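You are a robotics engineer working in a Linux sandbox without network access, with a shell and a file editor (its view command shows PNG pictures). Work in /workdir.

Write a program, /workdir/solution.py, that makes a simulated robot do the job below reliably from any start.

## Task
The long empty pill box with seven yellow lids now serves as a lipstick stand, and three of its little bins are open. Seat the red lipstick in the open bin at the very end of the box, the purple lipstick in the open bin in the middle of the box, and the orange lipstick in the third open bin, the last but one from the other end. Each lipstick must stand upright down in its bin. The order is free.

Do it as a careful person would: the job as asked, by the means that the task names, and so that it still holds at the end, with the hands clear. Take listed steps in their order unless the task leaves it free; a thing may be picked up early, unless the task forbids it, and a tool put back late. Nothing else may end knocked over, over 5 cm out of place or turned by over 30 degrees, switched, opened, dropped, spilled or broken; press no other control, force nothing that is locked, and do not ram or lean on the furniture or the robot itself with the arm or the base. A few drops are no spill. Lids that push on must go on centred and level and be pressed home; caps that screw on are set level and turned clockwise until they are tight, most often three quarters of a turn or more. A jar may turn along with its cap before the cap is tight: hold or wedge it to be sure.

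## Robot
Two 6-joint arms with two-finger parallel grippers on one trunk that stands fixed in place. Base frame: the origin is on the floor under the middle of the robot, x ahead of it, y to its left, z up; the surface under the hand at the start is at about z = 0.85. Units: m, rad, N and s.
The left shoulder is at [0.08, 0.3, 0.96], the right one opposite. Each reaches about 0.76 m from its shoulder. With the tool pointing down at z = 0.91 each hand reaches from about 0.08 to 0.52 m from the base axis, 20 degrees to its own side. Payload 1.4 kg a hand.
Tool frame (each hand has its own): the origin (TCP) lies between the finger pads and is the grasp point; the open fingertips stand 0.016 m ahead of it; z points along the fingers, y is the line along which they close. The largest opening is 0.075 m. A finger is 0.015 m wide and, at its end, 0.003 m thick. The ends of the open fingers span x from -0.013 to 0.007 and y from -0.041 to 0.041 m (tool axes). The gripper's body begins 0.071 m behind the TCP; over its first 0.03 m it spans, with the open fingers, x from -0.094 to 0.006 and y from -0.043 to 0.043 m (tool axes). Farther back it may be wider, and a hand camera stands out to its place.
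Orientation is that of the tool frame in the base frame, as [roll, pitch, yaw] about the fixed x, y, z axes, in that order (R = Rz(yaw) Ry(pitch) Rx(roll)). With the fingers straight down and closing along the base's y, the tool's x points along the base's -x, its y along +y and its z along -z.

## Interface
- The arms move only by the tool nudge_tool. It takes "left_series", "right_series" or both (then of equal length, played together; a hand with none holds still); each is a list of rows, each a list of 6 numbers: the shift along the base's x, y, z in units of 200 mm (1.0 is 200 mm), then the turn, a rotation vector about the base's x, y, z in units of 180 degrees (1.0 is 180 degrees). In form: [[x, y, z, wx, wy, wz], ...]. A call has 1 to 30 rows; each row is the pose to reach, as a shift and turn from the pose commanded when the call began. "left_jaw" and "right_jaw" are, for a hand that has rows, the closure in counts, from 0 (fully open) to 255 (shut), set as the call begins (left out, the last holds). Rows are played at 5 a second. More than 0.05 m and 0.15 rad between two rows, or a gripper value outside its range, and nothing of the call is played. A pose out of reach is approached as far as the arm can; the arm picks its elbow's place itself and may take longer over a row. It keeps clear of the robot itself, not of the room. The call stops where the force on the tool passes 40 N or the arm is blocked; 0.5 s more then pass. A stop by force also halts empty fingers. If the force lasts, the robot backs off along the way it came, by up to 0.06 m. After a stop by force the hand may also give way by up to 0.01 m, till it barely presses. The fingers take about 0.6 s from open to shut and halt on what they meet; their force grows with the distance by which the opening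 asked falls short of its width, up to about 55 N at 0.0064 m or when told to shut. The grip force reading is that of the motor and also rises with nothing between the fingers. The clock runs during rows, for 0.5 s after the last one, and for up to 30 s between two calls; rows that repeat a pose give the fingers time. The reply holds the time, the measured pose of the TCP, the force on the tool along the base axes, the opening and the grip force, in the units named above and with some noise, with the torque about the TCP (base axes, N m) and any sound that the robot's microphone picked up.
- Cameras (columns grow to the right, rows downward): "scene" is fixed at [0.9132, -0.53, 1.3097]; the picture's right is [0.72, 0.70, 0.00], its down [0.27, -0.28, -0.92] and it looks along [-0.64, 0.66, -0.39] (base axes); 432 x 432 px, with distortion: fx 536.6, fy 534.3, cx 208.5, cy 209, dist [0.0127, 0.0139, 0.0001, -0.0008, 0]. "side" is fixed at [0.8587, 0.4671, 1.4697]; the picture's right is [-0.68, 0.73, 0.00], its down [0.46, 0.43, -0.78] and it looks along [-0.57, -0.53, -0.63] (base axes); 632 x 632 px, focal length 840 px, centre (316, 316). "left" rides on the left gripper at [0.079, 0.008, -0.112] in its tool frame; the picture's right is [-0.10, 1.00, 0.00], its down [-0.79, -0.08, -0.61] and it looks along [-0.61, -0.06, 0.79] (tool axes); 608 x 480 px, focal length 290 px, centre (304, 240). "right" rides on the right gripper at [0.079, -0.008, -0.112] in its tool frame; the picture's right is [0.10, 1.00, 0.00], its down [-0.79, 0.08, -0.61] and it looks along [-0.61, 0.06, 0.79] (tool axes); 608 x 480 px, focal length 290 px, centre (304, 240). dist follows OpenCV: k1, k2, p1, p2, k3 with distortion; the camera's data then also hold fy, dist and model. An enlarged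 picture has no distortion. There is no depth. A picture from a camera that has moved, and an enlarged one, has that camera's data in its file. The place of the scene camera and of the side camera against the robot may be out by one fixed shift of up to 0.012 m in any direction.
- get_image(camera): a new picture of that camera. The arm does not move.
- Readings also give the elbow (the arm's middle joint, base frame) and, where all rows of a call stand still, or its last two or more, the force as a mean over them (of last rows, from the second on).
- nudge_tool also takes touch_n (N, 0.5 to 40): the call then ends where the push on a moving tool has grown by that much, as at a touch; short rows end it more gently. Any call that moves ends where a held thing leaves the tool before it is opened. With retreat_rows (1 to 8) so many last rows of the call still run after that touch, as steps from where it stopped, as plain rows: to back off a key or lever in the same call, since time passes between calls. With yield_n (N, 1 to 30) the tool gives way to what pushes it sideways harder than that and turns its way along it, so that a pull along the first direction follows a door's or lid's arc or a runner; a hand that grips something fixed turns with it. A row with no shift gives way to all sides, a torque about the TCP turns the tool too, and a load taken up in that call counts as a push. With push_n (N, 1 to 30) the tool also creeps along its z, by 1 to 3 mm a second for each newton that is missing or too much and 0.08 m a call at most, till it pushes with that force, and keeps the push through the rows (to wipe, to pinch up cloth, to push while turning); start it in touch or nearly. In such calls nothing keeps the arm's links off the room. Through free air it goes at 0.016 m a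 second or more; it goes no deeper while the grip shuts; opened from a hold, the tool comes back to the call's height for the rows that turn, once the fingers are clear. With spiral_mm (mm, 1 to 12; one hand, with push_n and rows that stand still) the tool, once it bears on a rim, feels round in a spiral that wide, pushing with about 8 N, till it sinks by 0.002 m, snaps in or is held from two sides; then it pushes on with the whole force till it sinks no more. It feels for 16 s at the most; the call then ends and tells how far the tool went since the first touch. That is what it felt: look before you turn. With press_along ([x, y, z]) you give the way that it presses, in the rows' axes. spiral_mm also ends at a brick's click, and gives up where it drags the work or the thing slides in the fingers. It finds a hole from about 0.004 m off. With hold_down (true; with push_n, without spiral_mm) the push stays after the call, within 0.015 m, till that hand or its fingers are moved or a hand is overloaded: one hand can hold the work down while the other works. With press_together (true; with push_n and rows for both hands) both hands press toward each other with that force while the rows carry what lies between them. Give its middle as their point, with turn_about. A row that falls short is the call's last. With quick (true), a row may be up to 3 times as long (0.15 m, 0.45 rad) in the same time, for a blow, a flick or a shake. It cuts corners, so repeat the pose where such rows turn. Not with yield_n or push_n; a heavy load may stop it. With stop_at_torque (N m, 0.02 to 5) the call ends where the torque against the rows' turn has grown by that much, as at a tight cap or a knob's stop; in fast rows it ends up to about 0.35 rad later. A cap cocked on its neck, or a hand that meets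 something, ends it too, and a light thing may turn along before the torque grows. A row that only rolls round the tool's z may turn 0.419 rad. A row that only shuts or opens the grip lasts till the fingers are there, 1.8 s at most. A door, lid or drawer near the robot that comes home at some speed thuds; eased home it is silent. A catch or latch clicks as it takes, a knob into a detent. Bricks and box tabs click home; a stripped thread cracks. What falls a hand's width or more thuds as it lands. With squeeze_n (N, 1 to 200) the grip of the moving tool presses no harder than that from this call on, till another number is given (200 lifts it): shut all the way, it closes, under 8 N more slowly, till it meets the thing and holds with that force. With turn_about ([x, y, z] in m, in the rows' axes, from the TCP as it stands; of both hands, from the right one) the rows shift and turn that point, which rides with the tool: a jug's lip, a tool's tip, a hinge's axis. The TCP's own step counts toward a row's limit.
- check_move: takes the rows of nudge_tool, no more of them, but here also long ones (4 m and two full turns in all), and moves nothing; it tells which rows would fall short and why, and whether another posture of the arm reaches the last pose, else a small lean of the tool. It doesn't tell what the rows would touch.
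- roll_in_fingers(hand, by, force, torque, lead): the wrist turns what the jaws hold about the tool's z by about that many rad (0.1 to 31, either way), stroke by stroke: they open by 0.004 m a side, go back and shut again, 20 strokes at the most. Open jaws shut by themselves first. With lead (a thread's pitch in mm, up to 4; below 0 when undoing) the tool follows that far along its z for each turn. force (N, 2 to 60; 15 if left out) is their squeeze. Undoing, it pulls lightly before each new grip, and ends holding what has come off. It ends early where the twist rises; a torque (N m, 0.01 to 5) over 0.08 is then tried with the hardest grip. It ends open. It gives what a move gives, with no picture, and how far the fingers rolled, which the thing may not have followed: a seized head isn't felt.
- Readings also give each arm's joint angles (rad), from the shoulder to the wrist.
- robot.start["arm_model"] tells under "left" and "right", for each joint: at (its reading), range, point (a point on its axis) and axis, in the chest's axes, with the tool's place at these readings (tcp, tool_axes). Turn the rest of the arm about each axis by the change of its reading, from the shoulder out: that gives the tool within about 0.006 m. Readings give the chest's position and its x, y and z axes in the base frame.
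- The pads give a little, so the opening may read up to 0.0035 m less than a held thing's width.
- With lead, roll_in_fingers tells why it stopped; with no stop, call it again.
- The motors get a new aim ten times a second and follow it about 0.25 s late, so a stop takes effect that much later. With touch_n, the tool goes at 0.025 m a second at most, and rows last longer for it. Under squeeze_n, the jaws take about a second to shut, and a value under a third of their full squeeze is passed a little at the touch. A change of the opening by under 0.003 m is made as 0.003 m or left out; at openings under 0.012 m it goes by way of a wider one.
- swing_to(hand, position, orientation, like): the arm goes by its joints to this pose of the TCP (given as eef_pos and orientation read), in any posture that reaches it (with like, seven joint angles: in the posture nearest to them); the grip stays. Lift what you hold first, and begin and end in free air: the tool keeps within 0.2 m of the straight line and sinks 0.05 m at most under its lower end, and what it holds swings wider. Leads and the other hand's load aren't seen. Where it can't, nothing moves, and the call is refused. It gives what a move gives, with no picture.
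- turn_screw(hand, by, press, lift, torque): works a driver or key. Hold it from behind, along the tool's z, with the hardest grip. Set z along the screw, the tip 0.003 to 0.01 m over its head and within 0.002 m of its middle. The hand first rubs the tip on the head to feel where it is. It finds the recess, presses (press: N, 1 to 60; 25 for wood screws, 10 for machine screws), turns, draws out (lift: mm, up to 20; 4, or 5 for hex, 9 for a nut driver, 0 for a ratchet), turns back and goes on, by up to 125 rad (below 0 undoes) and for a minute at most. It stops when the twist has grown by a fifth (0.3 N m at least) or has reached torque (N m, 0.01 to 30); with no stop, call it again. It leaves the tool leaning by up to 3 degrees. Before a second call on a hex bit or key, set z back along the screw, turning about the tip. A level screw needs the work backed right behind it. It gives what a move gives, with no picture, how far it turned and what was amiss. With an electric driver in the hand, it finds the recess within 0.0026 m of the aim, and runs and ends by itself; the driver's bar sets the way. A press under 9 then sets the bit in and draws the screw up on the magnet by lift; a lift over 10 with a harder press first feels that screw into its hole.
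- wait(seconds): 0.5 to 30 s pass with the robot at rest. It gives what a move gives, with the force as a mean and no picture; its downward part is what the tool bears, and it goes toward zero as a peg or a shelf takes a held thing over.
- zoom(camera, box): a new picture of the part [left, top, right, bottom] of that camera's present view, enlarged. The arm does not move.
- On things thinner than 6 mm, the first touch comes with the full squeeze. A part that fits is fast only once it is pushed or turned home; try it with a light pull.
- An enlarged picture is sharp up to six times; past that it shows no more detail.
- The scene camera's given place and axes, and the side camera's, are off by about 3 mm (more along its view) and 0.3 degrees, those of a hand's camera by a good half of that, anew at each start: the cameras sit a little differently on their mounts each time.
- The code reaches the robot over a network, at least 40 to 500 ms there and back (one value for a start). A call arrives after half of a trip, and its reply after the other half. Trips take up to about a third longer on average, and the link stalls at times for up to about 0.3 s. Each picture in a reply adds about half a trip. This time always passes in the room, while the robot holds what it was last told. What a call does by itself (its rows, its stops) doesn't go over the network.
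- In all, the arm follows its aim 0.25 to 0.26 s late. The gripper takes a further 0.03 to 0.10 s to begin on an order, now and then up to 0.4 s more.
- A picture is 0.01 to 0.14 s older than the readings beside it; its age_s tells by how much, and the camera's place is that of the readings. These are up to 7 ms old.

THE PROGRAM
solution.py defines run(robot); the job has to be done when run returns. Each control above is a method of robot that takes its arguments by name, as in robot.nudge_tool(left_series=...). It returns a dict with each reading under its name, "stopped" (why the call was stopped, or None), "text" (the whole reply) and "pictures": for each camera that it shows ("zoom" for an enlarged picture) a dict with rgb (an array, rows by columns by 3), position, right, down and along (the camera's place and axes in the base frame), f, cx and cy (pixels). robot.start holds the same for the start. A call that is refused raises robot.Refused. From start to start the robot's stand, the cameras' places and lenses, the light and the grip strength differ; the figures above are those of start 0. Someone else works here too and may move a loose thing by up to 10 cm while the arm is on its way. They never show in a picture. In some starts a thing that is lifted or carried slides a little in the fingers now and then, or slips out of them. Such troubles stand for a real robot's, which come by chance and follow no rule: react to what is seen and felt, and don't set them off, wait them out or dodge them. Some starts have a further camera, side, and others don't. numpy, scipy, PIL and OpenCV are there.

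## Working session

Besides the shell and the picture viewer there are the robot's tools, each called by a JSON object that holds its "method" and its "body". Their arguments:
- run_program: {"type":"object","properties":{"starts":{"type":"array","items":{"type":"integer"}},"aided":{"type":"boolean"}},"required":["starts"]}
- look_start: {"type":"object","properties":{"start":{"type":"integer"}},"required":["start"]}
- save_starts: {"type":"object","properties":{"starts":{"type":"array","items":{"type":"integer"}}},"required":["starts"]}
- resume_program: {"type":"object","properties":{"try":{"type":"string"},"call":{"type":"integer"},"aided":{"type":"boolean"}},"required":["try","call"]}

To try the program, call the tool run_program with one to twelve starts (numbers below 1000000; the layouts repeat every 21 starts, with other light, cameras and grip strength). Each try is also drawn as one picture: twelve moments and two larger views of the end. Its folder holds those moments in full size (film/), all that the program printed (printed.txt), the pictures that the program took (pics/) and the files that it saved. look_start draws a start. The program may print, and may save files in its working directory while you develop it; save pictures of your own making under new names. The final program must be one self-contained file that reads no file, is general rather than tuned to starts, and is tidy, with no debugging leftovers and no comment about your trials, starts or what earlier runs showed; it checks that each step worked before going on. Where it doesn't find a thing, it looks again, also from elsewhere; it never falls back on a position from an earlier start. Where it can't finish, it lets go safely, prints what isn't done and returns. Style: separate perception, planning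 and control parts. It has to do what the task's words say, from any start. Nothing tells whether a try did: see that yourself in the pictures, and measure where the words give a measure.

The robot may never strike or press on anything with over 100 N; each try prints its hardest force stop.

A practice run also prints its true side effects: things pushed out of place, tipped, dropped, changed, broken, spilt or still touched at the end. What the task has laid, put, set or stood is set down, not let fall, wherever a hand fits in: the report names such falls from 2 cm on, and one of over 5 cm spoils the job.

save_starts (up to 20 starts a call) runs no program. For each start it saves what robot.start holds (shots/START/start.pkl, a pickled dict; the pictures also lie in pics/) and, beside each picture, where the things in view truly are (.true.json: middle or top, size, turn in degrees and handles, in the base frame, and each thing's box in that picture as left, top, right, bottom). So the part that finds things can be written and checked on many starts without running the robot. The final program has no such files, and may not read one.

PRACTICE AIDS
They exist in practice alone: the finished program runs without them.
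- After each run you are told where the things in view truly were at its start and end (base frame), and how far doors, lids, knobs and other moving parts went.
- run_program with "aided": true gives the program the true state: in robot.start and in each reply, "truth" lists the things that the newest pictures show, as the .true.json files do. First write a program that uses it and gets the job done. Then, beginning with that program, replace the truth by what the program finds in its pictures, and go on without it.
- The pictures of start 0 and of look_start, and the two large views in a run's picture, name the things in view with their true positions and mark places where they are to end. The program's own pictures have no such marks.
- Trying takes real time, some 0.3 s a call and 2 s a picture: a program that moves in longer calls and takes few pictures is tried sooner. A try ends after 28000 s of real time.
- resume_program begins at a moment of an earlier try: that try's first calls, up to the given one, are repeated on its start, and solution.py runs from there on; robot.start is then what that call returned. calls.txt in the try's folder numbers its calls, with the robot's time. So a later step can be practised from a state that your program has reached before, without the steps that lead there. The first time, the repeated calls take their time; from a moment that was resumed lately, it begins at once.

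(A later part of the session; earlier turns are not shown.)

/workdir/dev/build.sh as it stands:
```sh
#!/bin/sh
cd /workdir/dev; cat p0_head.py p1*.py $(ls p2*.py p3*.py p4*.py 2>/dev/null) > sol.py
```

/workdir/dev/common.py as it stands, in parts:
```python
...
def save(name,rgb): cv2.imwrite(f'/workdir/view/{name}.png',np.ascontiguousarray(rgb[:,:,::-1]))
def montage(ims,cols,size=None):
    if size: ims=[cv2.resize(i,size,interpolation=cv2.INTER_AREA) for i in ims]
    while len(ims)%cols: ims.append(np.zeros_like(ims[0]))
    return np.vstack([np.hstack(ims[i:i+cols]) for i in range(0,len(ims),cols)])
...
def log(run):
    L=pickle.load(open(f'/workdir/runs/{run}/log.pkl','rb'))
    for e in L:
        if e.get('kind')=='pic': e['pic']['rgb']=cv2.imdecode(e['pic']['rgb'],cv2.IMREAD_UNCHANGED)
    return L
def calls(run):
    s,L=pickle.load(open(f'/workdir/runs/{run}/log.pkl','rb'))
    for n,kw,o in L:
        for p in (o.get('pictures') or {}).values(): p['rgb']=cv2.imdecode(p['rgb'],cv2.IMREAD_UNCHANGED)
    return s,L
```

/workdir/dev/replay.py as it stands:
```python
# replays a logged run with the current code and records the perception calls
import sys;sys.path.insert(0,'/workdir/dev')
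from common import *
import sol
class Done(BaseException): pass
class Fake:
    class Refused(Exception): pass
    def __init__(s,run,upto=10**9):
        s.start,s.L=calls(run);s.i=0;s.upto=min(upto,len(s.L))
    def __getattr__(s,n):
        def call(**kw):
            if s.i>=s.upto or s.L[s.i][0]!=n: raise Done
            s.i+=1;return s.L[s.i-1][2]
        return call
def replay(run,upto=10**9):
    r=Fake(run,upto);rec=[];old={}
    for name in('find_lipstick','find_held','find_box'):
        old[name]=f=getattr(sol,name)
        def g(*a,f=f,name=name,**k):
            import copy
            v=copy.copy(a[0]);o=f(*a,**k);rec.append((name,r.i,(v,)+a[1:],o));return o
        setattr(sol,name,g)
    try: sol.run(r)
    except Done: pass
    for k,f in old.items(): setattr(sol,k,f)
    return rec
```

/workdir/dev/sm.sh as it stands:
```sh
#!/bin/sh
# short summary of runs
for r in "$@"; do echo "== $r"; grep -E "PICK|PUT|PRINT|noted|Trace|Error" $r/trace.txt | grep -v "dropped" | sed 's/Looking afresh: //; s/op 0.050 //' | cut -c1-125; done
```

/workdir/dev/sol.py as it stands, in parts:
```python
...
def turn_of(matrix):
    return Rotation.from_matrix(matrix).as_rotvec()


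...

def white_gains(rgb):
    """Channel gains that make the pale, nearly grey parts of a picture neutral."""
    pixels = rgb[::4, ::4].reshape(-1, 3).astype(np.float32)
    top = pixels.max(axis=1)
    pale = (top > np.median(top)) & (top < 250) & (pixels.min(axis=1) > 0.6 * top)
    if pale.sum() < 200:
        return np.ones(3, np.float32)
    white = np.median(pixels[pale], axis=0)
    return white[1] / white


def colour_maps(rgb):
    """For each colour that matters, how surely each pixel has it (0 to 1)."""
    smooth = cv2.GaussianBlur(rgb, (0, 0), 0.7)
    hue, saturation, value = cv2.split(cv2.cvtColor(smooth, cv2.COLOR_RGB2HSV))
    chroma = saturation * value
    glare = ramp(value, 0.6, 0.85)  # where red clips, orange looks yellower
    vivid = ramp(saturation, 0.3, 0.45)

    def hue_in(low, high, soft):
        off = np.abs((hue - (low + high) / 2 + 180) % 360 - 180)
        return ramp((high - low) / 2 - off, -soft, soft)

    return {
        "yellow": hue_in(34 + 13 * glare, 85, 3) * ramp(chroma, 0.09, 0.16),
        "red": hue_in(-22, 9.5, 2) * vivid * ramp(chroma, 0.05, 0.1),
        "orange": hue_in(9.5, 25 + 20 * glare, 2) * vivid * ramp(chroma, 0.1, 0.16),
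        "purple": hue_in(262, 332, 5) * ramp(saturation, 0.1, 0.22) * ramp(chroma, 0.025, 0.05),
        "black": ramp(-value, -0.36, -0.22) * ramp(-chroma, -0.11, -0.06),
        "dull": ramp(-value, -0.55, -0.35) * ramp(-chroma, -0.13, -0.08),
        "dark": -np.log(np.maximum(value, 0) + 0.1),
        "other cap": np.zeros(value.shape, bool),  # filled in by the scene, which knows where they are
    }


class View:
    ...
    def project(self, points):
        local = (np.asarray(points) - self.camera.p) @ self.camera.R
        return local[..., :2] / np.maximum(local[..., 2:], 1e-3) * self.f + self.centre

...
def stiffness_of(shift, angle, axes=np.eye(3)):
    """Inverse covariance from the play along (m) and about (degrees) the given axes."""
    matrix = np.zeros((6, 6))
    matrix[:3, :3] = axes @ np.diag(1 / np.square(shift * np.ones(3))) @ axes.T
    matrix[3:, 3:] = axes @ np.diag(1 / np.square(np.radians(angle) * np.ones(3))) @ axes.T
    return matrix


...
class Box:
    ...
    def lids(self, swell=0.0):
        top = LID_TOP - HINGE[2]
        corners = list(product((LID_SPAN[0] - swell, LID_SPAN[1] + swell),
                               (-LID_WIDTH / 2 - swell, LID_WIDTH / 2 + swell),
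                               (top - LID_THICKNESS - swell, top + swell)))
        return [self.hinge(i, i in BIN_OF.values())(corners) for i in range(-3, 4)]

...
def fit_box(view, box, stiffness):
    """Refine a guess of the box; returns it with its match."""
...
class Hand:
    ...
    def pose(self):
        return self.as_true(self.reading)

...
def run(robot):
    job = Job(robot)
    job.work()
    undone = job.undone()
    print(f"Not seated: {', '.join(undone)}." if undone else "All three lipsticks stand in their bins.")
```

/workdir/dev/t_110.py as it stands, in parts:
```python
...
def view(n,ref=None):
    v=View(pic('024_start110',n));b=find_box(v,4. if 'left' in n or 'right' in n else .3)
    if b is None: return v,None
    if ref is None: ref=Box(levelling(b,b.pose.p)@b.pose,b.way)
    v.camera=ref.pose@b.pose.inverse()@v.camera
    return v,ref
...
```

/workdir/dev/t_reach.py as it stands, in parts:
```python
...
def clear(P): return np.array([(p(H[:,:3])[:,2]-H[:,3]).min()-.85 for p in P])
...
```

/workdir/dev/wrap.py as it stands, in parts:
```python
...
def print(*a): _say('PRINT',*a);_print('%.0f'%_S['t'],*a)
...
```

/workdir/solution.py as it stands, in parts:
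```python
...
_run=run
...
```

```bash
cd /workdir/dev; cat wrap.py x_drop2.py common.py mk.sh; ./sm.sh ../runs/028_start86 | head -70
```

```text
# ---- development only ----
import pickle as _pk, traceback as _tb
_T=[];_LOG=[];_S={'t':0,'truth':None}
def _say(*a): _T.append('%6.1f #%d '%(_S['t'],len(_LOG))+' '.join(str(x) for x in a))
def _f(v,k=1e3): return '['+' '.join('%.1f'%(x*k) for x in v)+']'
class _Proxy:
    def __init__(s,r): s._r=r;s.start=r.start;s.Refused=r.Refused
    def __getattr__(s,n):
        def call(**kw):
            o=getattr(s._r,n)(**kw);c=dict(o)
            if c.get('pictures'): c['pictures']={k:dict(v,rgb=cv2.imencode('.png',v['rgb'])[1]) for k,v in c['pictures'].items()}
            _LOG.append((n,kw,c));_S['t']=o.get('time',_S['t']) or _S['t']
            if o.get('truth'): _S['truth']=o['truth']
            if o.get('stopped'): _say('STOPPED',o['stopped'])
            return o
        return call
def _wrap(owner,name,after,before=None):
    f=owner[name] if isinstance(owner,dict) else getattr(owner,name)
    def g(*a,**k):
        if before: before(*a,**k)
        r=f(*a,**k)
        if after: after(r,*a,**k)
        return r
    if isinstance(owner,dict): owner[name]=g
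    else: setattr(owner,name,g)
def _show(r):
    if r is None: return 'None'
    t=r.resting@r.grip;z=r.grip.z
    return '%s lean %.0f th %.0f az %.0f at %s ax %s op %.3f sc %.2f'%(r.hand.side,np.degrees(np.arctan2(z[0],-z[2])),angle_between(t.z,-UP),np.degrees(np.arctan2(t.z[1],t.z[0])),_f(r.resting.p),_f(r.resting.z,1),r.opening,r.score)
_G=globals()
_wrap(Hand,'follow',lambda r,h,path,speed,**k:_say('  follow',h.side,'to',_f(path[-1].p),'miss',_f(path[-1].p-h.pose.p),_f(turn_of(path[-1].R@h.pose.R.T),57.3),'op %.1f'%(h.opening*1e3)))
_wrap(Hand,'correct',lambda r,h,c:_say('  error',h.side,_f(h.error_shift),_f(turn_of(h.error_turn),57.3)))
_wrap(Hand,'shut',lambda r,h:_say('shut',h.opening))
_wrap(Hand,'relax',lambda r,h:_say('  relax',_f(h.pose.p)))
_wrap(Hand,'lower_to',lambda r,h,z,b:_say('sunk',_f(h.pose.p),'to %.1f'%(z*1e3)))
_wrap(Hand,'nudge',lambda r,h,s,*a:_say('  nudge',_f(s),'at',_f(h.pose.p)))
_wrap(_G,'find_box',lambda r,v,*a:_say('  box',None if r is None else (_f(r.pose.p),_f(turn_of(r.pose.R),57.3),'%.2f'%box_match(v,r))))
_wrap(_G,'find_lipstick',lambda r,v,c,*a,**k:_say('  lip',c,None if r[0] is None else (_f(r[0].p),_f(r[0].z,57.3),'%.2f'%r[1])))
_wrap(_G,'find_held',lambda r,v,c,e,t,b:_say('  held',c,None if r is None else (_f(r.p),_f(r.z,57.3),'slid',_f(r.p-e.p),'%.1f'%angle_between(r.z,e.z))))
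_wrap(_G,'plan_pick',lambda r,s,h,c:_say('PICK',c,_show(r)))
_wrap(_G,'plan_put',lambda r,s,hs,h,c,g:_say('PUT',c,_show(r)))
for _n in('survey','inspect','clear_hands','let_go'):
    _wrap(Job,_n,None,lambda *a,_n=_n,**k:_say(_n.upper()))
_wrap(Job,'survey',lambda r,j,c:[_say('  noted',k,_f(v.p),_f(v.z,1)) for k,v in j.scene.lipsticks.items() if k in c])
_print=print
def print(*a): _say('PRINT',*a);_print('%.0f'%_S['t'],*a)
_run=run
def run(robot):
    try: _run(_Proxy(robot))
    except Exception: _say(_tb.format_exc());_print(_tb.format_exc()[-900:])
    finally:
        open('trace.txt','w').write('\n'.join(_T)+'\n');_pk.dump((robot.start,_LOG),open('log.pkl','wb'))

_tr=Job.travel;_left={};_pd=Job.put_down;_cur=[None]
def _p(s,hand,colour,grip):
    _cur[0]=colour;return _pd(s,hand,colour,grip)
Job.put_down=_p
def _t(s,hand,goal,grip=None):
    if not _left:
        _left['rng']=np.random.default_rng(int(s.robot.start['pictures']['scene']['rgb'].sum()));_left.update(dict.fromkeys(BIN_OF,1))
    if grip is not None and _left[_cur[0]]:
        _left[_cur[0]]=0;r=_left['rng'];off=np.array([r.uniform(-.028,.004),r.choice([-1,1])*r.uniform(.004,.016),0])
        _tr(s,hand,goal.shifted(off),grip);print('DROP',_cur[0],_f(off));hand.open_to(.04)
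        raise Mishap('dropped')
    _tr(s,hand,goal,grip)
Job.travel=_t
import pickle, json, glob, numpy as np, cv2
def load(n): return pickle.load(open(f'/workdir/shots/{n}/start.pkl','rb'))
def truth(n):
    out={}
    for f in glob.glob(f'/workdir/shots/{n}/pics/*.true.json'):
        for t in json.load(open(f))['things']:
            k=t['name']
            if k=='lipstick cap': k+=str(t['centre'])
            out[k]=t
    return out
def save(name,rgb): cv2.imwrite(f'/workdir/view/{name}.png',np.ascontiguousarray(rgb[:,:,::-1]))
def montage(ims,cols,size=None):
    if size: ims=[cv2.resize(i,size,interpolation=cv2.INTER_AREA) for i in ims]
    while len(ims)%cols: ims.append(np.zeros_like(ims[0]))
    return np.vstack([np.hstack(ims[i:i+cols]) for i in range(0,len(ims),cols)])
def pic(run,name):
    d=json.load(open(f'/workdir/runs/{run}/pics/{name}.json'))
    d={k:(np.array(v) if isinstance(v,list) else v) for k,v in d.items()}
    d['rgb']=cv2.imread(f'/workdir/runs/{run}/pics/{name}.png')[:,:,::-1].copy()
    return d
np.set_printoptions(suppress=True,linewidth=170,precision=4)
def log(run):
    L=pickle.load(open(f'/workdir/runs/{run}/log.pkl','rb'))
    for e in L:
        if e.get('kind')=='pic': e['pic']['rgb']=cv2.imdecode(e['pic']['rgb'],cv2.IMREAD_UNCHANGED)
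    return L
def calls(run):
    s,L=pickle.load(open(f'/workdir/runs/{run}/log.pkl','rb'))
    for n,kw,o in L:
        for p in (o.get('pictures') or {}).values(): p['rgb']=cv2.imdecode(p['rgb'],cv2.IMREAD_UNCHANGED)
    return s,L
#!/bin/sh
cd /workdir/dev; ./build.sh; cat sol.py wrap.py $1 > /workdir/solution.py; python -m py_compile /workdir/solution.py && wc -l sol.py
== ../runs/028_start86
  12.1 #6   noted red [474.8 120.1 850.0] [-0.0 0.0 1.0]
  12.1 #6   noted purple [475.4 -0.1 850.0] [-0.0 -0.0 1.0]
  12.1 #6   noted orange [475.9 -119.9 850.0] [0.0 0.0 1.0]
  12.1 #6 PICK red left lean 45 th 45 az -10 at [474.8 120.1 850.0] ax [-0.0 0.0 1.0] sc 3.48
  50.6 #25 PUT red left lean 47 th 47 az -7 at [566.3 96.3 853.0] ax [0.0 -0.0 1.0] sc 3.48
  54.7 #26 PRINT DROP red [-21.0 -12.1 0.0]
  62.9 #33   noted red [483.8 76.5 860.4] [-1.0 -0.2 -0.0]
  62.9 #33   noted purple [475.9 0.2 850.0] [-0.0 -0.0 1.0]
  62.9 #33   noted orange [475.9 -120.5 850.0] [-0.0 -0.0 1.0]
  62.9 #33 PICK purple right lean 55 th 55 az 20 at [475.9 0.2 850.0] ax [-0.0 -0.0 1.0] sc 3.44
  89.8 #43 PUT purple right lean 54 th 54 az 1 at [579.7 1.8 853.0] ax [-0.0 -0.0 1.0] sc 3.42
  94.4 #44 PRINT DROP purple [-15.5 -9.8 0.0]
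 103.8 #51   noted red [483.9 76.3 860.4] [-1.0 -0.2 0.0]
 103.8 #51   noted purple [567.9 -1.9 853.0] [-0.0 -0.0 1.0]
 103.8 #51   noted orange [475.9 -120.0 850.0] [0.0 -0.0 1.0]
 103.8 #51 PICK orange right lean 45 th 45 az 10 at [475.9 -120.0 850.0] ax [0.0 -0.0 1.0] sc 3.48
 130.4 #61 PUT orange right lean 46 th 46 az 2 at [577.6 -64.7 853.0] ax [0.0 -0.0 1.0] sc 3.46
 135.0 #62 PRINT DROP orange [-23.5 -4.3 0.0]
 144.0 #69   noted red [483.7 75.2 860.4] [-1.0 -0.2 -0.0]
 144.0 #69   noted orange [499.2 -77.2 860.4] [-1.0 -0.0 -0.0]
 144.0 #69 PICK red left lean -45 th 45 az 10 at [483.7 75.2 860.4] ax [-1.0 -0.2 -0.0] sc 3.19
 173.2 #79 PUT red left lean -45 th 45 az 40 at [573.1 95.8 853.0] ax [0.0 0.0 1.0] sc 1.31
 186.5 #82 PRINT the box does not show under the hand.
 225.1 #99   noted red [490.7 73.4 860.4] [-1.0 -0.2 0.0]
 225.1 #99   noted orange [499.9 -77.6 860.4] [-1.0 -0.0 0.0]
 225.1 #99 PICK orange left lean -45 th 45 az 2 at [499.9 -77.6 860.4] ax [-1.0 -0.0 0.0] sc 3.18
 257.2 #110 PUT orange left lean -45 th 45 az 45 at [439.8 180.1 850.0] ax [0.0 0.0 1.0] sc 2.23
 291.1 #125 PICK red left lean -50 th 40 az 10 at [488.2 70.6 860.4] ax [-1.0 -0.2 0.0] sc 3.36
 322.2 #137 PUT red left lean -50 th 50 az 39 at [574.7 93.8 853.0] ax [0.0 -0.0 1.0] sc 0.86
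 335.7 #140 PRINT the box does not show under the hand.
 374.6 #157   noted red [492.5 71.0 860.4] [-1.0 -0.2 0.0]
 374.6 #157   noted orange [450.8 187.6 850.0] [-0.0 0.0 1.0]
 374.6 #157 PICK orange right lean 55 th 55 az 30 at [450.8 187.6 850.0] ax [-0.0 0.0 1.0] sc 3.40
 406.1 #168 PUT orange right lean 54 th 54 az 1 at [578.2 -60.9 853.0] ax [-0.0 0.0 1.0] sc 3.45
 433.5 #181 PICK red left lean -45 th 45 az 11 at [492.5 71.0 860.4] ax [-1.0 -0.2 0.0] sc 3.18
 466.3 #194 PUT red left lean -45 th 45 az 41 at [570.5 94.7 853.0] ax [0.0 0.0 1.0] sc 0.96
 481.8 #199 PRINT the box does not show under the hand.
 522.9 #218   noted red [500.5 69.2 860.4] [-1.0 -0.2 -0.0]
 522.9 #218 PICK red left lean -45 th 45 az 13 at [500.5 69.2 860.4] ax [-1.0 -0.2 -0.0] sc 3.17
 550.4 #228 PUT red left lean -45 th 45 az 40 at [575.6 93.7 853.0] ax [-0.0 -0.0 1.0] sc 1.46
 562.6 #231 PRINT the box does not show under the hand.
 599.9 #247   noted red [503.0 67.8 860.4] [-1.0 -0.3 0.0]
 599.9 #247 PICK red left lean -45 th 45 az 15 at [503.0 67.8 860.4] ax [-1.0 -0.3 0.0] sc 3.15
 628.6 #257 PUT red left lean -45 th 45 az 40 at [573.6 94.0 853.0] ax [0.0 -0.0 1.0] sc 1.18
 640.8 #260 PRINT the box does not show under the hand.
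 679.6 #277   noted red [509.0 64.7 860.4] [-1.0 -0.3 -0.0]
 679.6 #277 PICK red left lean -45 th 45 az 16 at [509.0 64.7 860.4] ax [-1.0 -0.3 -0.0] sc 3.14
 708.3 #287 PUT red left lean -45 th 45 az 41 at [572.3 94.5 853.0] ax [-0.0 -0.0 1.0] sc 1.25
 720.7 #290 PRINT the box does not show under the hand.
 759.5 #307   noted red [512.2 63.3 860.4] [-1.0 -0.3 -0.0]
 759.5 #307 PICK red left lean -45 th 45 az 18 at [512.2 63.3 860.4] ax [-1.0 -0.3 -0.0] sc 3.13
 789.4 #318 PUT red left lean -45 th 45 az 41 at [570.3 93.5 853.0] ax [0.0 0.0 1.0] sc 1.23
 802.6 #321 PRINT the box does not show under the hand.
 842.6 #339   noted red [521.7 62.8 860.4] [-0.9 -0.3 -0.0]
 842.6 #339 PICK red left lean -45 th 45 az 18 at [521.7 62.8 860.4] ax [-0.9 -0.3 -0.0] sc 3.13
 872.2 #350 PUT red left lean -45 th 45 az 41 at [572.8 92.1 853.0] ax [-0.0 -0.0 1.0] sc 1.23
 884.8 #353 PRINT the box does not show under the hand.
 924.1 #370   noted red [528.3 63.7 860.4] [-0.9 -0.3 -0.0]
 924.1 #370 PICK red left lean -45 th 45 az 19 at [528.3 63.7 860.4] ax [-0.9 -0.3 -0.0] sc 3.12
 955.1 #382 PUT red left lean -45 th 45 az 41 at [574.2 92.1 853.0] ax [0.0 0.0 1.0] sc 1.21
 970.2 #387 PRINT the box does not show under the hand.
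1010.3 #405   noted red [532.7 64.1 860.4] [-0.9 -0.3 0.0]
1010.3 #405 PICK red left lean -45 th 45 az 19 at [532.7 64.1 860.4] ax [-0.9 -0.3 0.0] sc 3.12
1040.7 #417 PUT red left lean -44 th 44 az 41 at [575.3 91.7 853.0] ax [0.0 0.0 1.0] sc 1.21
1053.3 #420 PRINT the box does not show under the hand.
1093.4 #438   noted red [532.3 65.8 860.4] [-0.9 -0.4 0.0]
1093.4 #438 PICK red left lean -45 th 45 az 21 at [532.3 65.8 860.4] ax [-0.9 -0.4 0.0] sc 3.11
1123.2 #449 PUT red left lean -45 th 45 az 41 at [573.9 91.1 853.0] ax [-0.0 0.0 1.0] sc 1.15
1135.7 #452 PRINT the box does not show under the hand.
```

```bash
cd /workdir/dev; grep -n "" ../runs/028_start86/trace.txt | sed -n '/173.2 #79 PUT/,/186.5 #82 PRINT/p' | cut -c1-200; cat > t_86.py <<'E'
from common import *
s,L=calls('028_start86')
ims=[]
for i in (79,82,140,199):
    for k in range(i,i-4,-1):
        p=L[k-1][2].get('pictures')
        if L[k-1][0]=='get_image':
            print(k,list(p)); ims.append(list(p.values())[0]['rgb']);break
save('v',montage(ims,2))
E
python t_86.py
```

```text
185: 173.2 #79 PUT red left lean -45 th 45 az 40 at [573.1 95.8 853.0] ax [0.0 0.0 1.0] op 0.050 sc 1.31
186: 186.5 #81   follow left to [566.1 89.2 949.5] miss [-0.0 -0.3 -0.0] [0.2 -0.2 0.2] op 19.5
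187: 186.5 #82   box None
188: 186.5 #82   held red None
189: 186.5 #82 PRINT Looking afresh: the box does not show under the hand.
79 ['left']
82 ['left']
140 ['left']
199 ['left']
```

View /workdir/view/v.png

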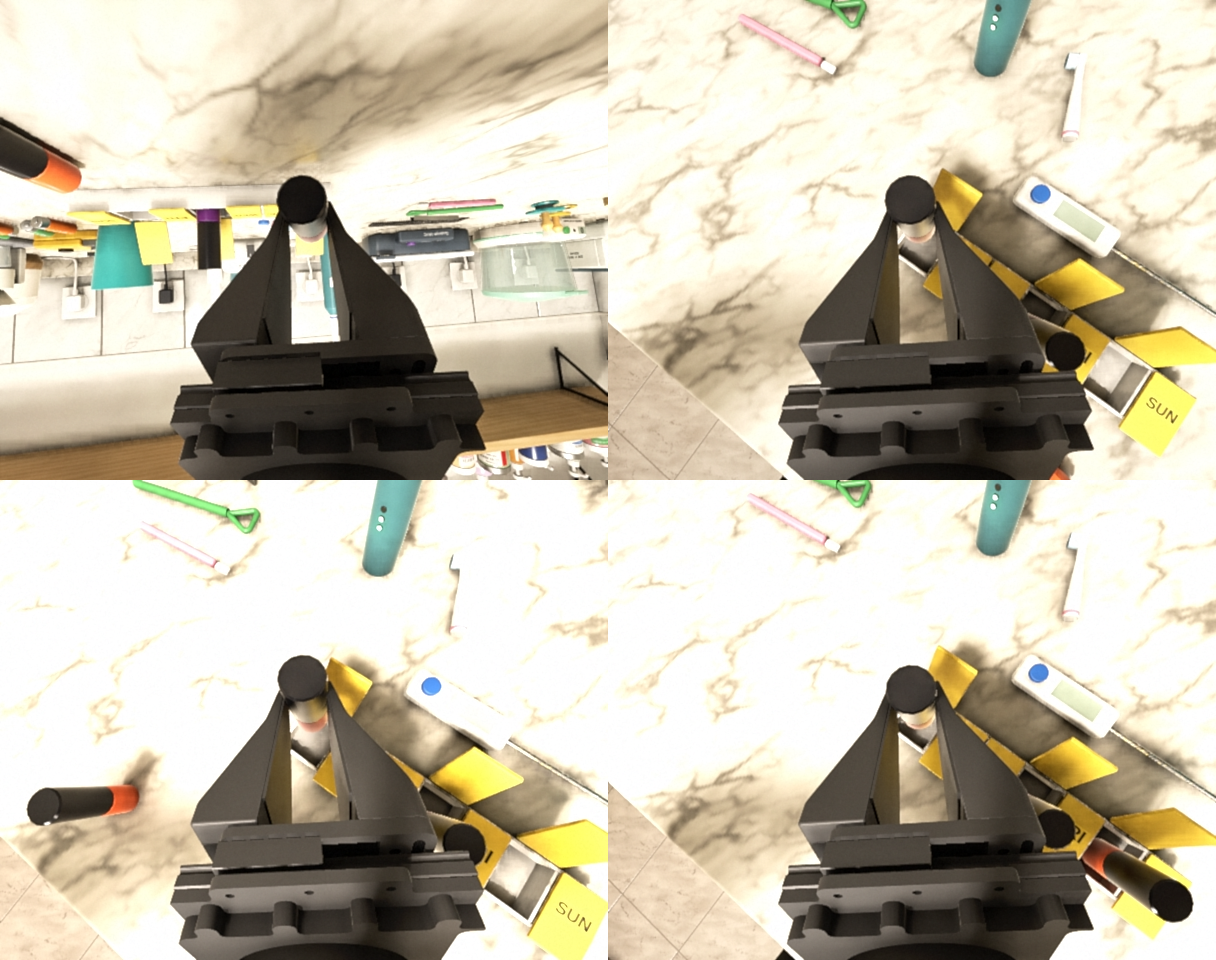

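```bash
cd /workdir/dev; cat t_reg.py; cat t_view.py; sed -n 150,190p ../runs/028_start86/trace.txt | cut -c1-170
```

```text
"""replay recorded runs' lipstick finds, with and without the mask of other caps"""
import sys,importlib
from common import *
from multiprocessing import Pool
import sol
from sol import *
class Done(Exception): pass
def go(run):
    s,L=calls(run);out=[];pos=[0]
    class Robot:
        start=s
        class Refused(Exception): pass
        def __getattr__(self,n):
            def call(**kw):
                if pos[0]>=len(L) or L[pos[0]][0]!=n or set(kw)!=set(L[pos[0]][1]): raise Done
                pos[0]+=1;return L[pos[0]-1][2]
            return call
    def find(sc,view,colour,play,expected=None,enough=.85):
        new=orig(sc,view,colour,play,expected,enough);view.colours['other cap']=np.zeros_like(view.colours['other cap'])
        old=find_lipstick(view,colour,sc.box,play,expected,enough)
        out.append((run,pos[0],colour,old,new));return old
    orig=Scene.find;Scene.find=find;sol.print=lambda *a:None
    try: sol.run(Robot())
    except Done: pass
    Scene.find=orig
    return [(r,i,c,*[(None,0) if p is None else (np.r_[p.p*1e3,p.z*10].round(),round(float(f),2)) for p,f in(o,n)]) for r,i,c,o,n in out],pos[0],len(L)
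if __name__=='__main__':
    for res,n,N in Pool(2).map(go,sys.argv[1:],1):
        print(res[0][0],len(res),'finds; replayed',n,'of',N)
        for r,i,c,o,w in res:
            if max(o[1],w[1])>.65 and((o[0] is None)!=(w[0] is None) or np.abs(o[0]-w[0]).max()>3 or w[1]<o[1]-.08): print('  ',i,c,*o,'->',*w)
import sys
from replay import *
from sol import *
def draw(v,poses,half=110,scale=3):
    im=(np.clip(v.rgb,0,1)*255).astype(np.uint8);c=np.clip(v.project(poses[0]([0,0,.035])),half,v.size-half).astype(int)
    im=cv2.resize(im[c[1]-half:c[1]+half,c[0]-half:c[0]+half],None,fx=scale,fy=scale,interpolation=cv2.INTER_CUBIC)
    for p,col in zip(poses,((0,255,0),(0,200,255))):
        for h in(0,SEAM,LENGTH):
            for q in (v.project(p(ring(RADIUS,h,36)))-c+half+.5)*scale: cv2.circle(im,(int(q[0]),int(q[1])),1,col,-1)
    return im
if __name__=='__main__':
    run,colour=sys.argv[1:3];want=list(map(int,sys.argv[3:]))
    s,L=calls(run);ims=[]
    for i in want:
        p=list(L[i-1][2]['pictures'].values())[0];ims.append(p['rgb'])
    save('v',montage(ims,2))
 139.1 #64   follow right to [557.7 -70.6 951.4] miss [0.0 -0.1 0.1] [0.0 0.0 0.0] op 40.3
 144.0 #65   follow right to [410.0 -290.0 1040.0] miss [-0.2 -0.1 -3.4] [-0.2 0.6 0.0] op 40.3
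 144.0 #65 SURVEY
 144.0 #66   box ('[576.0 -0.3 844.2]', '[-0.0 0.0 0.1]', '0.89')
 144.0 #66   lip red ('[484.2 75.9 860.4]', '[-56.4 -9.9 -0.1]', '0.86')
 144.0 #66   lip orange ('[500.1 -78.1 860.4]', '[-57.3 -1.0 -0.1]', '0.80')
 144.0 #67   box ('[584.5 4.8 845.5]', '[0.1 0.1 -0.0]', '0.89')
 144.0 #67   lip red ('[490.9 81.5 872.0]', '[-56.2 -10.5 -3.3]', '0.92')
 144.0 #67   lip orange ('[500.6 -78.6 860.4]', '[-56.6 9.1 -0.0]', '0.63')
 144.0 #68   box ('[576.1 -1.0 849.6]', '[-0.1 -0.1 -0.3]', '0.84')
 144.0 #68   error left [-11.3 -2.5 5.0] [-1.7 1.0 -0.1]
 144.0 #68   lip red ('[483.5 73.8 860.3]', '[-56.1 -11.5 -0.6]', '0.83')
 144.0 #68   lip orange ('[498.6 -75.6 860.4]', '[-57.0 -6.1 -0.3]', '0.97')
 144.0 #69   box ('[573.9 -4.1 848.1]', '[-0.7 0.3 -0.2]', '0.91')
 144.0 #69   error right [-6.5 -1.7 -5.3] [-0.3 -0.8 0.6]
 144.0 #69   lip red ('[482.3 73.1 860.4]', '[-55.8 -13.0 0.3]', '0.98')
 144.0 #69   lip orange ('[498.8 -78.9 860.3]', '[-57.2 -3.6 0.3]', '0.87')
 144.0 #69   noted red [483.7 75.2 860.4] [-1.0 -0.2 -0.0]
 144.0 #69   noted orange [499.2 -77.2 860.4] [-1.0 -0.0 -0.0]
 144.0 #69 PICK red left lean -45 th 45 az 10 at [483.7 75.2 860.4] ax [-1.0 -0.2 -0.0] op 0.050 sc 3.19
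 157.3 #71   follow left to [362.9 53.9 940.1] miss [-0.3 1.8 1.6] [0.3 0.2 0.2] op 50.2
 157.3 #72   box ('[570.7 -2.9 867.1]', '[-0.2 -2.0 0.3]', '0.78')
 157.3 #72   error left [-11.3 -2.5 -4.6] [-1.5 3.1 -0.0]
 157.3 #72   lip orange ('[494.7 -80.7 860.3]', '[-57.3 -0.8 1.2]', '1.00')
 157.3 #72   lip red ('[480.9 74.1 860.1]', '[-56.5 -9.3 -0.0]', '1.00')
 161.8 #73   follow left to [398.2 60.5 900.9] miss [-1.0 0.6 -0.6] [0.1 0.1 0.1] op 50.2
 161.8 #74   lip red ('[480.3 77.4 859.4]', '[-56.3 -10.5 1.6]', '0.84')
 165.3 #75   follow left to [429.3 67.8 869.8] miss [0.6 -0.5 -0.6] [-0.1 0.2 0.0] op 50.2
 165.3 #76   lip red None
 170.4 #77 shut 0.0195
 173.2 #78   follow left to [430.2 67.8 914.2] miss [0.0 -0.7 1.5] [0.0 -0.1 0.1] op 19.5
 173.2 #79   box ('[571.2 0.6 850.4]', '[0.1 1.5 -0.2]', '0.79')
 173.2 #79   error left [-11.3 -2.5 -8.7] [-1.5 1.6 -0.1]
 173.2 #79   held red None
 173.2 #79   lip orange ('[486.2 -71.2 860.4]', '[-57.3 -1.2 -0.1]', '0.76')
 173.2 #79 PUT red left lean -45 th 45 az 40 at [573.1 95.8 853.0] ax [0.0 0.0 1.0] op 0.050 sc 1.31
 186.5 #81   follow left to [566.1 89.2 949.5] miss [-0.0 -0.3 -0.0] [0.2 -0.2 0.2] op 19.5
 186.5 #82   box None
 186.5 #82   held red None
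 186.5 #82 PRINT Looking afresh: the box does not show under the hand.
 186.5 #82 CLEAR_HANDS
```

```bash
cd /workdir/dev; cat replay.py; cat > t_86b.py <<'E'
from common import *
import sol
from sol import *
import sys
class Done(Exception): pass
def capture(run,want):
    s,L=calls(run);pos=[0];got={}
    class Robot:
        start=s
        class Refused(Exception): pass
        def __getattr__(self,n):
            def call(**kw):
                if pos[0]>=len(L) or L[pos[0]][0]!=n or pos[0]>max(want): raise Done
                pos[0]+=1;return L[pos[0]-1][2]
            return call
    orig=sol.find_box
    def fb(view,play,expected=None):
        if pos[0] in want: got[pos[0]]=(view,view.camera,play,expected)
        return orig(view,play,expected)
    sol.find_box=fb;sol.print=lambda *a:None
    try: sol.run(Robot())
    except Done: pass
    sol.find_box=orig
    return got
if __name__=='__main__':
    got=capture('028_start86',[82,140,199])
    pickle.dump(got,open('g86.pkl','wb'))
    ims=[]
    for i,(v,cam,play,exp) in got.items():
        v.camera=cam
        b,m=fit_box(v,exp,stiffness_of(.05,[play,play,20]))
        print(i,m,b.pose.p,turn_of(b.pose.R)*57.3)
        im=(np.clip(v.rgb,0,1)*255).astype(np.uint8).copy()
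        for bb,col in((exp,(255,0,0)),(b,(0,255,0))):
            for l in bb.lids(): cv2.polylines(im,[cv2.convexHull(v.project(l).astype(np.float32)).astype(np.int32)],True,col,1)
        ims+= [im,cv2.cvtColor((v.colours['yellow']*255).astype(np.uint8),cv2.COLOR_GRAY2RGB)]
    save('v',montage(ims[:4],2))
E
python t_86b.py
```

```text
# replays a logged run with the current code and records the perception calls
import sys;sys.path.insert(0,'/workdir/dev')
from common import *
import sol
class Done(BaseException): pass
class Fake:
    class Refused(Exception): pass
    def __init__(s,run,upto=10**9):
        s.start,s.L=calls(run);s.i=0;s.upto=min(upto,len(s.L))
    def __getattr__(s,n):
        def call(**kw):
            if s.i>=s.upto or s.L[s.i][0]!=n: raise Done
            s.i+=1;return s.L[s.i-1][2]
        return call
def replay(run,upto=10**9):
    r=Fake(run,upto);rec=[];old={}
    for name in('find_lipstick','find_held','find_box'):
        old[name]=f=getattr(sol,name)
        def g(*a,f=f,name=name,**k):
            import copy
            v=copy.copy(a[0]);o=f(*a,**k);rec.append((name,r.i,(v,)+a[1:],o));return o
        setattr(sol,name,g)
    try: sol.run(r)
    except Done: pass
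    for k,f in old.items(): setattr(sol,k,f)
    return recTraceback (most recent call last):
  File "/workdir/dev/t_86b.py", line 37, in <module>
    save('v',montage(ims[:4],2))
             ~~~~~~~^^^^^^^^^^^
  File "/workdir/dev/common.py", line 15, in montage
    return np.vstack([np.hstack(ims[i:i+cols]) for i in range(0,len(ims),cols)])
           ~~~~~~~~~^^^^^^^^^^^^^^^^^^^^^^^^^^^^^^^^^^^^^^^^^^^^^^^^^^^^^^^^^^^^
    return _nx.concatenate(arrs, 0, dtype=dtype, casting=casting)
           ~~~~~~~~~~~~~~~^^^^^^^^^^^^^^^^^^^^^^^^^^^^^^^^^^^^^^^
ValueError: need at least one array to concatenate
```

View /workdir/view/v.png

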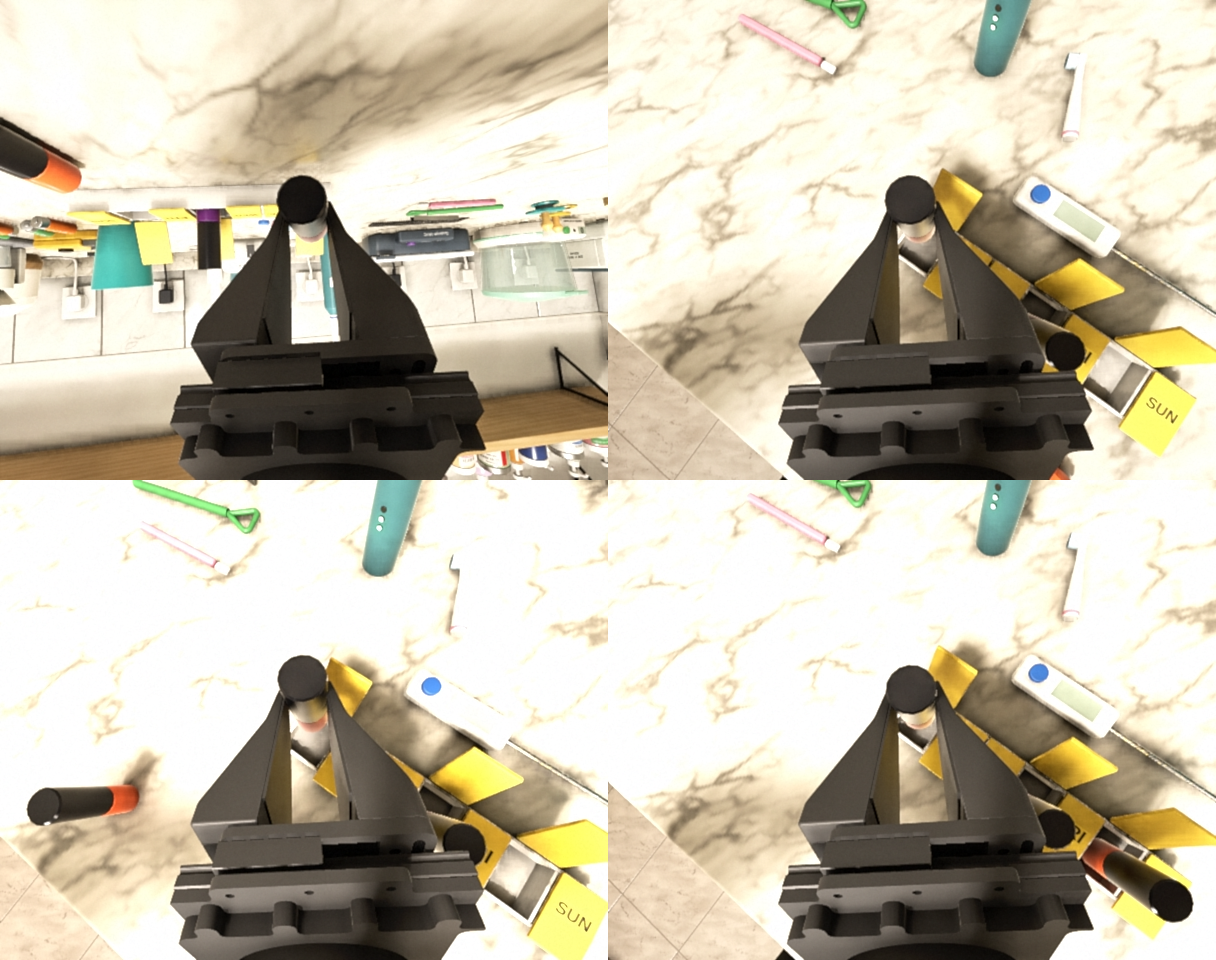

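```bash
cd /workdir/dev; cp ../solution.py hooked28.py; cat > t_86b.py <<'E'
from common import *
import hooked28 as H
from hooked28 import *
import sys,copy
class Done(BaseException): pass
def capture(run,want,name='find_box'):
    s,L=calls(run);pos=[0];got={}
    class Robot:
        start=s
        class Refused(Exception): pass
        def __getattr__(self,n):
            def call(**kw):
                if pos[0]>=len(L) or L[pos[0]][0]!=n or pos[0]>max(want): raise Done
                pos[0]+=1;return L[pos[0]-1][2]
            return call
    orig=getattr(H,name)
    def fb(view,*a):
        if pos[0] in want: got.setdefault(pos[0],[]).append((copy.copy(view),)+a)
        return orig(view,*a)
    setattr(H,name,fb);H.print=lambda *a:None;H._left.clear()
    try: H._run(Robot())
    except Done: pass
    setattr(H,name,orig)
    return got
if __name__=='__main__':
    from builtins import print
    got=capture('028_start86',[82,140,199])
    pickle.dump(got,open('g86.pkl','wb'))
    ims=[]
    for i,[(v,play,exp)] in got.items():
        b,m=fit_box(v,exp,stiffness_of(.05,[play,play,20]))
        print(i,m,b.pose.p,turn_of(b.pose.R)*57.3)
        im=(np.clip(v.rgb,0,1)*255).astype(np.uint8).copy()
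        for bb,col in((exp,(255,0,0)),(b,(0,255,0))):
            for l in bb.lids(): cv2.polylines(im,[cv2.convexHull(v.project(l).astype(np.float32)).astype(np.int32)],True,col,1)
        ims+= [im,cv2.cvtColor((v.colours['yellow']*255).astype(np.uint8),cv2.COLOR_GRAY2RGB)]
    save('v',montage(ims[:4],2))
E
python t_86b.py
```

```text
82 0.38181441590720794 [0.5696 0.0047 0.8485] [-1.0938  0.1832 -0.643 ]
140 0.36667288673259935 [ 0.572  -0.0028  0.8388] [-1.8458  3.7015 -3.4708]
199 0.38846460197722904 [ 0.5691 -0.0135  0.8489] [-0.7345 -0.6113 -0.8489]
```

View /workdir/view/v.png

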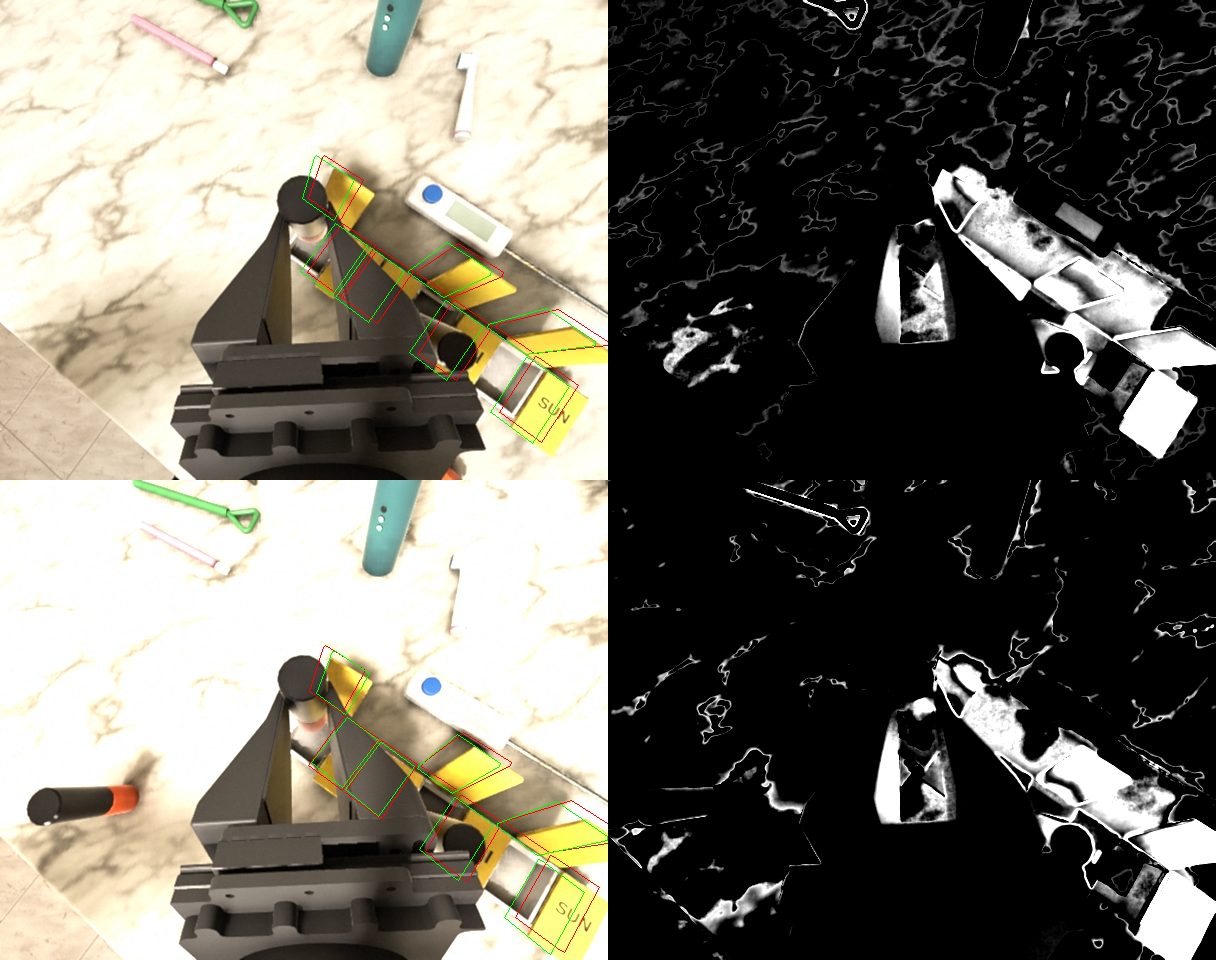

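```bash
cd /workdir/dev; cat > t_wb.py <<'E'
from common import *
from sol import white_gains
import sys
def g2(rgb):
    px=rgb[::4,::4].reshape(-1,3).astype(np.float32);top=px.max(1)
    ok=(top<245)&(top>110)&(px.min(1)>.6*top)
    r=px[ok][:,1:2]/px[ok]
    return np.median(r,0),ok.sum()
for run in sys.argv[1:]:
    s,L=calls(run);print(run);n=0
    for i,(nm,kw,o) in enumerate(L[:200],1):
        if nm=='get_image':
            for c,p in o['pictures'].items():
                rgb=p['rgb'];a,k=g2(rgb)
                print(i,c,white_gains(rgb)[[0,2]].round(3),a[[0,2]].round(3),k,'clip %.2f'%(rgb.max(2)>=250).mean())
E
python t_wb.py 028_start86 | head -70
```

```text
028_start86
3 scene [0.956 1.08 ] [0.952 1.099] 7170 clip 0.04
4 side [0.954 1.077] [0.94  1.097] 15948 clip 0.06
5 left [0.946 1.121] [0.917 1.168] 4843 clip 0.44
6 right [0.979 1.082] [0.971 1.111] 5259 clip 0.38
9 left [0.947 1.121] [0.925 1.168] 4605 clip 0.46
15 left [0.946 1.124] [0.921 1.178] 4967 clip 0.42
17 left [0.934 1.165] [0.909 1.198] 4403 clip 0.46
22 left [0.941 1.155] [0.913 1.19 ] 4758 clip 0.44
25 left [0.946 1.118] [0.924 1.168] 4934 clip 0.42
30 scene [0.956 1.08 ] [0.952 1.099] 7173 clip 0.05
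31 side [0.954 1.077] [0.939 1.097] 15831 clip 0.06
32 left [0.949 1.093] [0.938 1.125] 8172 clip 0.19
33 right [0.978 1.071] [0.978 1.088] 9916 clip 0.11
36 right [0.978 1.079] [0.973 1.096] 10656 clip 0.06
38 right [0.978 1.09 ] [0.971 1.1  ] 9454 clip 0.12
40 right [0.982 1.085] [0.971 1.097] 10655 clip 0.05
43 right [0.982 1.081] [0.975 1.092] 11242 clip 0.02
48 scene [0.956 1.075] [0.952 1.098] 7139 clip 0.05
49 side [0.955 1.077] [0.94  1.096] 15872 clip 0.06
50 left [0.947 1.132] [0.916 1.175] 4655 clip 0.47
51 right [0.977 1.071] [0.978 1.083] 12976 clip 0.00
54 right [0.979 1.085] [0.968 1.109] 7720 clip 0.24
56 right [0.979 1.075] [0.97  1.102] 9124 clip 0.14
58 right [0.978 1.072] [0.973 1.097] 11233 clip 0.03
61 right [0.978 1.076] [0.971 1.103] 8994 clip 0.15
66 scene [0.96 1.08] [0.952 1.098] 7132 clip 0.05
67 side [0.955 1.077] [0.94  1.096] 15861 clip 0.06
68 left [0.95  1.118] [0.92  1.167] 5202 clip 0.43
69 right [0.977 1.07 ] [0.978 1.083] 12815 clip 0.01
72 left [0.937 1.161] [0.923 1.194] 5426 clip 0.41
74 left [0.944 1.147] [0.919 1.18 ] 6407 clip 0.34
76 left [0.939 1.13 ] [0.929 1.159] 8162 clip 0.23
79 left [0.941 1.132] [0.922 1.17 ] 6087 clip 0.36
82 left [1. 1.] [0.913 1.165] 4580 clip 0.50
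96 scene [0.96 1.08] [0.952 1.098] 7145 clip 0.05
97 side [0.955 1.077] [0.94  1.096] 15794 clip 0.06
98 left [0.949 1.109] [0.923 1.158] 5749 clip 0.38
99 right [0.981 1.074] [0.979 1.083] 12978 clip 0.00
102 left [0.936 1.139] [0.923 1.175] 6077 clip 0.37
105 left [0.931 1.163] [0.91  1.196] 4252 clip 0.46
107 left [0.942 1.119] [0.929 1.156] 5483 clip 0.39
110 left [0.938 1.135] [0.917 1.18 ] 5135 clip 0.42
113 left [0.931 1.145] [0.906 1.174] 5209 clip 0.47
122 left [0.938 1.125] [0.912 1.16 ] 6765 clip 0.37
125 left [0.931 1.142] [0.912 1.171] 5252 clip 0.38
129 left [0.939 1.137] [0.918 1.175] 4333 clip 0.48
132 left [1. 1.] [0.917 1.176] 3998 clip 0.50
134 left [0.943 1.122] [0.93  1.151] 5436 clip 0.39
137 left [0.939 1.137] [0.918 1.176] 4510 clip 0.48
140 left [1. 1.] [0.903 1.205] 2769 clip 0.62
154 scene [0.96  1.075] [0.952 1.098] 7117 clip 0.05
155 side [0.959 1.082] [0.94  1.095] 15965 clip 0.06
156 left [0.949 1.119] [0.921 1.164] 5391 clip 0.40
157 right [0.982 1.072] [0.977 1.088] 11079 clip 0.07
161 right [0.977 1.075] [0.977 1.087] 11872 clip 0.02
163 right [0.982 1.079] [0.976 1.09 ] 11245 clip 0.05
165 right [0.978 1.078] [0.973 1.096] 10417 clip 0.12
168 right [0.978 1.073] [0.976 1.089] 11558 clip 0.06
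171 right [0.982 1.076] [0.978 1.088] 9241 clip 0.04
173 right [0.978 1.082] [0.973 1.101] 7692 clip 0.14
178 right [0.982 1.078] [0.971 1.099] 9282 clip 0.06
181 right [0.981 1.073] [0.977 1.085] 11289 clip 0.00
185 left [0.94  1.136] [0.923 1.175] 6281 clip 0.36
187 left [0.945 1.138] [0.917 1.177] 6100 clip 0.37
191 left [0.934 1.14 ] [0.923 1.168] 5362 clip 0.40
194 left [0.938 1.141] [0.918 1.178] 5189 clip 0.42
197 left [0.939 1.121] [0.917 1.159] 4901 clip 0.44
199 left [1. 1.] [0.905 1.182] 3420 clip 0.56
```

```bash
cd /workdir/dev; python - <<'E'
import re
s=open('p1_percept.py').read()
old=s[s.index('def white_gains'):s.index('def colour_maps')]
new='''def white_gains(rgb):
    """Channel gains that make the pale, nearly grey parts of a picture neutral; glare is left out."""
    pixels = rgb[::4, ::4].reshape(-1, 3).astype(np.float32)
    pixels = pixels[pixels.max(axis=1) < 250]
    top = pixels.max(axis=1)
    pale = pixels[(top > np.median(top)) & (pixels.min(axis=1) > 0.6 * top)]
    if len(pale) < 100:
        return np.ones(3, np.float32)
    white = np.median(pale, axis=0)
    return white[1] / white


'''
open('p1_percept.py','w').write(s.replace(old,new))
E
./build.sh; cat > t_wb2.py <<'E'
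from common import *
import sol,sol_v17,glob,os
from multiprocessing import Pool
def go(run):
    try: s,L=calls(run)
    except Exception as e: return run,[]
    out=[]
    for i,(nm,kw,o) in enumerate(L[:250],1):
        if nm=='get_image':
            for c,p in o['pictures'].items():
                rgb=p['rgb'];out.append((i,c,(rgb.max(2)>=250).mean(),*sol_v17.white_gains(rgb)[[0,2]],*sol.white_gains(rgb)[[0,2]]))
    return run,out
if __name__=='__main__':
    runs=[os.path.basename(os.path.dirname(f)) for f in sorted(glob.glob('../runs/0[12]*/log.pkl'))]
    seen=set()
    runs=[r for r in runs[::-1] if not (r.split('_')[1] in seen or seen.add(r.split('_')[1]))]
    for run,out in Pool(2).imap(go,runs):
        if not out: continue
        a=np.array([o[2:] for o in out])
        if a[:,0].max()>.3: print(run,len(a),'max clip %.2f'%a[:,0].max(),'ones',(a[:,1:3]==1).all(1).sum(),(a[:,3:5]==1).all(1).sum(),'maxdiff',np.abs(a[:,1:3]-a[:,3:5]).max(0),'meandiff',(a[:,3:5]-a[:,1:3]).mean(0))
    print(len(runs))
E
time python t_wb2.py
```

```text
028_start86 82 max clip 0.62 ones 5 0 maxdiff [0.0991 0.1908] meandiff [-0.0106  0.0252]
028_start85 96 max clip 0.31 ones 0 0 maxdiff [0.007  0.0216] meandiff [-0.0007  0.0011]
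027_start110 53 max clip 0.33 ones 0 0 maxdiff [0.005  0.0248] meandiff [0.0002 0.0015]
023_start72 30 max clip 0.31 ones 0 0 maxdiff [0.0076 0.0118] meandiff [-0.001   0.0019]
019_start67 68 max clip 0.40 ones 0 0 maxdiff [0.0167 0.0455] meandiff [-0.0034  0.008 ]
019_start65 59 max clip 0.31 ones 0 0 maxdiff [0.005  0.0165] meandiff [-0.0003  0.0011]
018_start64 52 max clip 0.36 ones 0 0 maxdiff [0.0066 0.0267] meandiff [-0.0009  0.0034]
018_start63 33 max clip 0.35 ones 0 0 maxdiff [0.019  0.0158] meandiff [-0.0009  0.0015]
018_start61 36 max clip 0.32 ones 0 0 maxdiff [0.0085 0.0241] meandiff [-0.0013  0.0017]
017_start55 84 max clip 0.49 ones 1 0 maxdiff [0.0845 0.108 ] meandiff [-0.0031  0.0062]
013_start58 30 max clip 0.50 ones 1 0 maxdiff [0.0508 0.1615] meandiff [-0.0053  0.0177]
50
real	0m26.944s
user	0m49.346s
sys	0m1.991s
```

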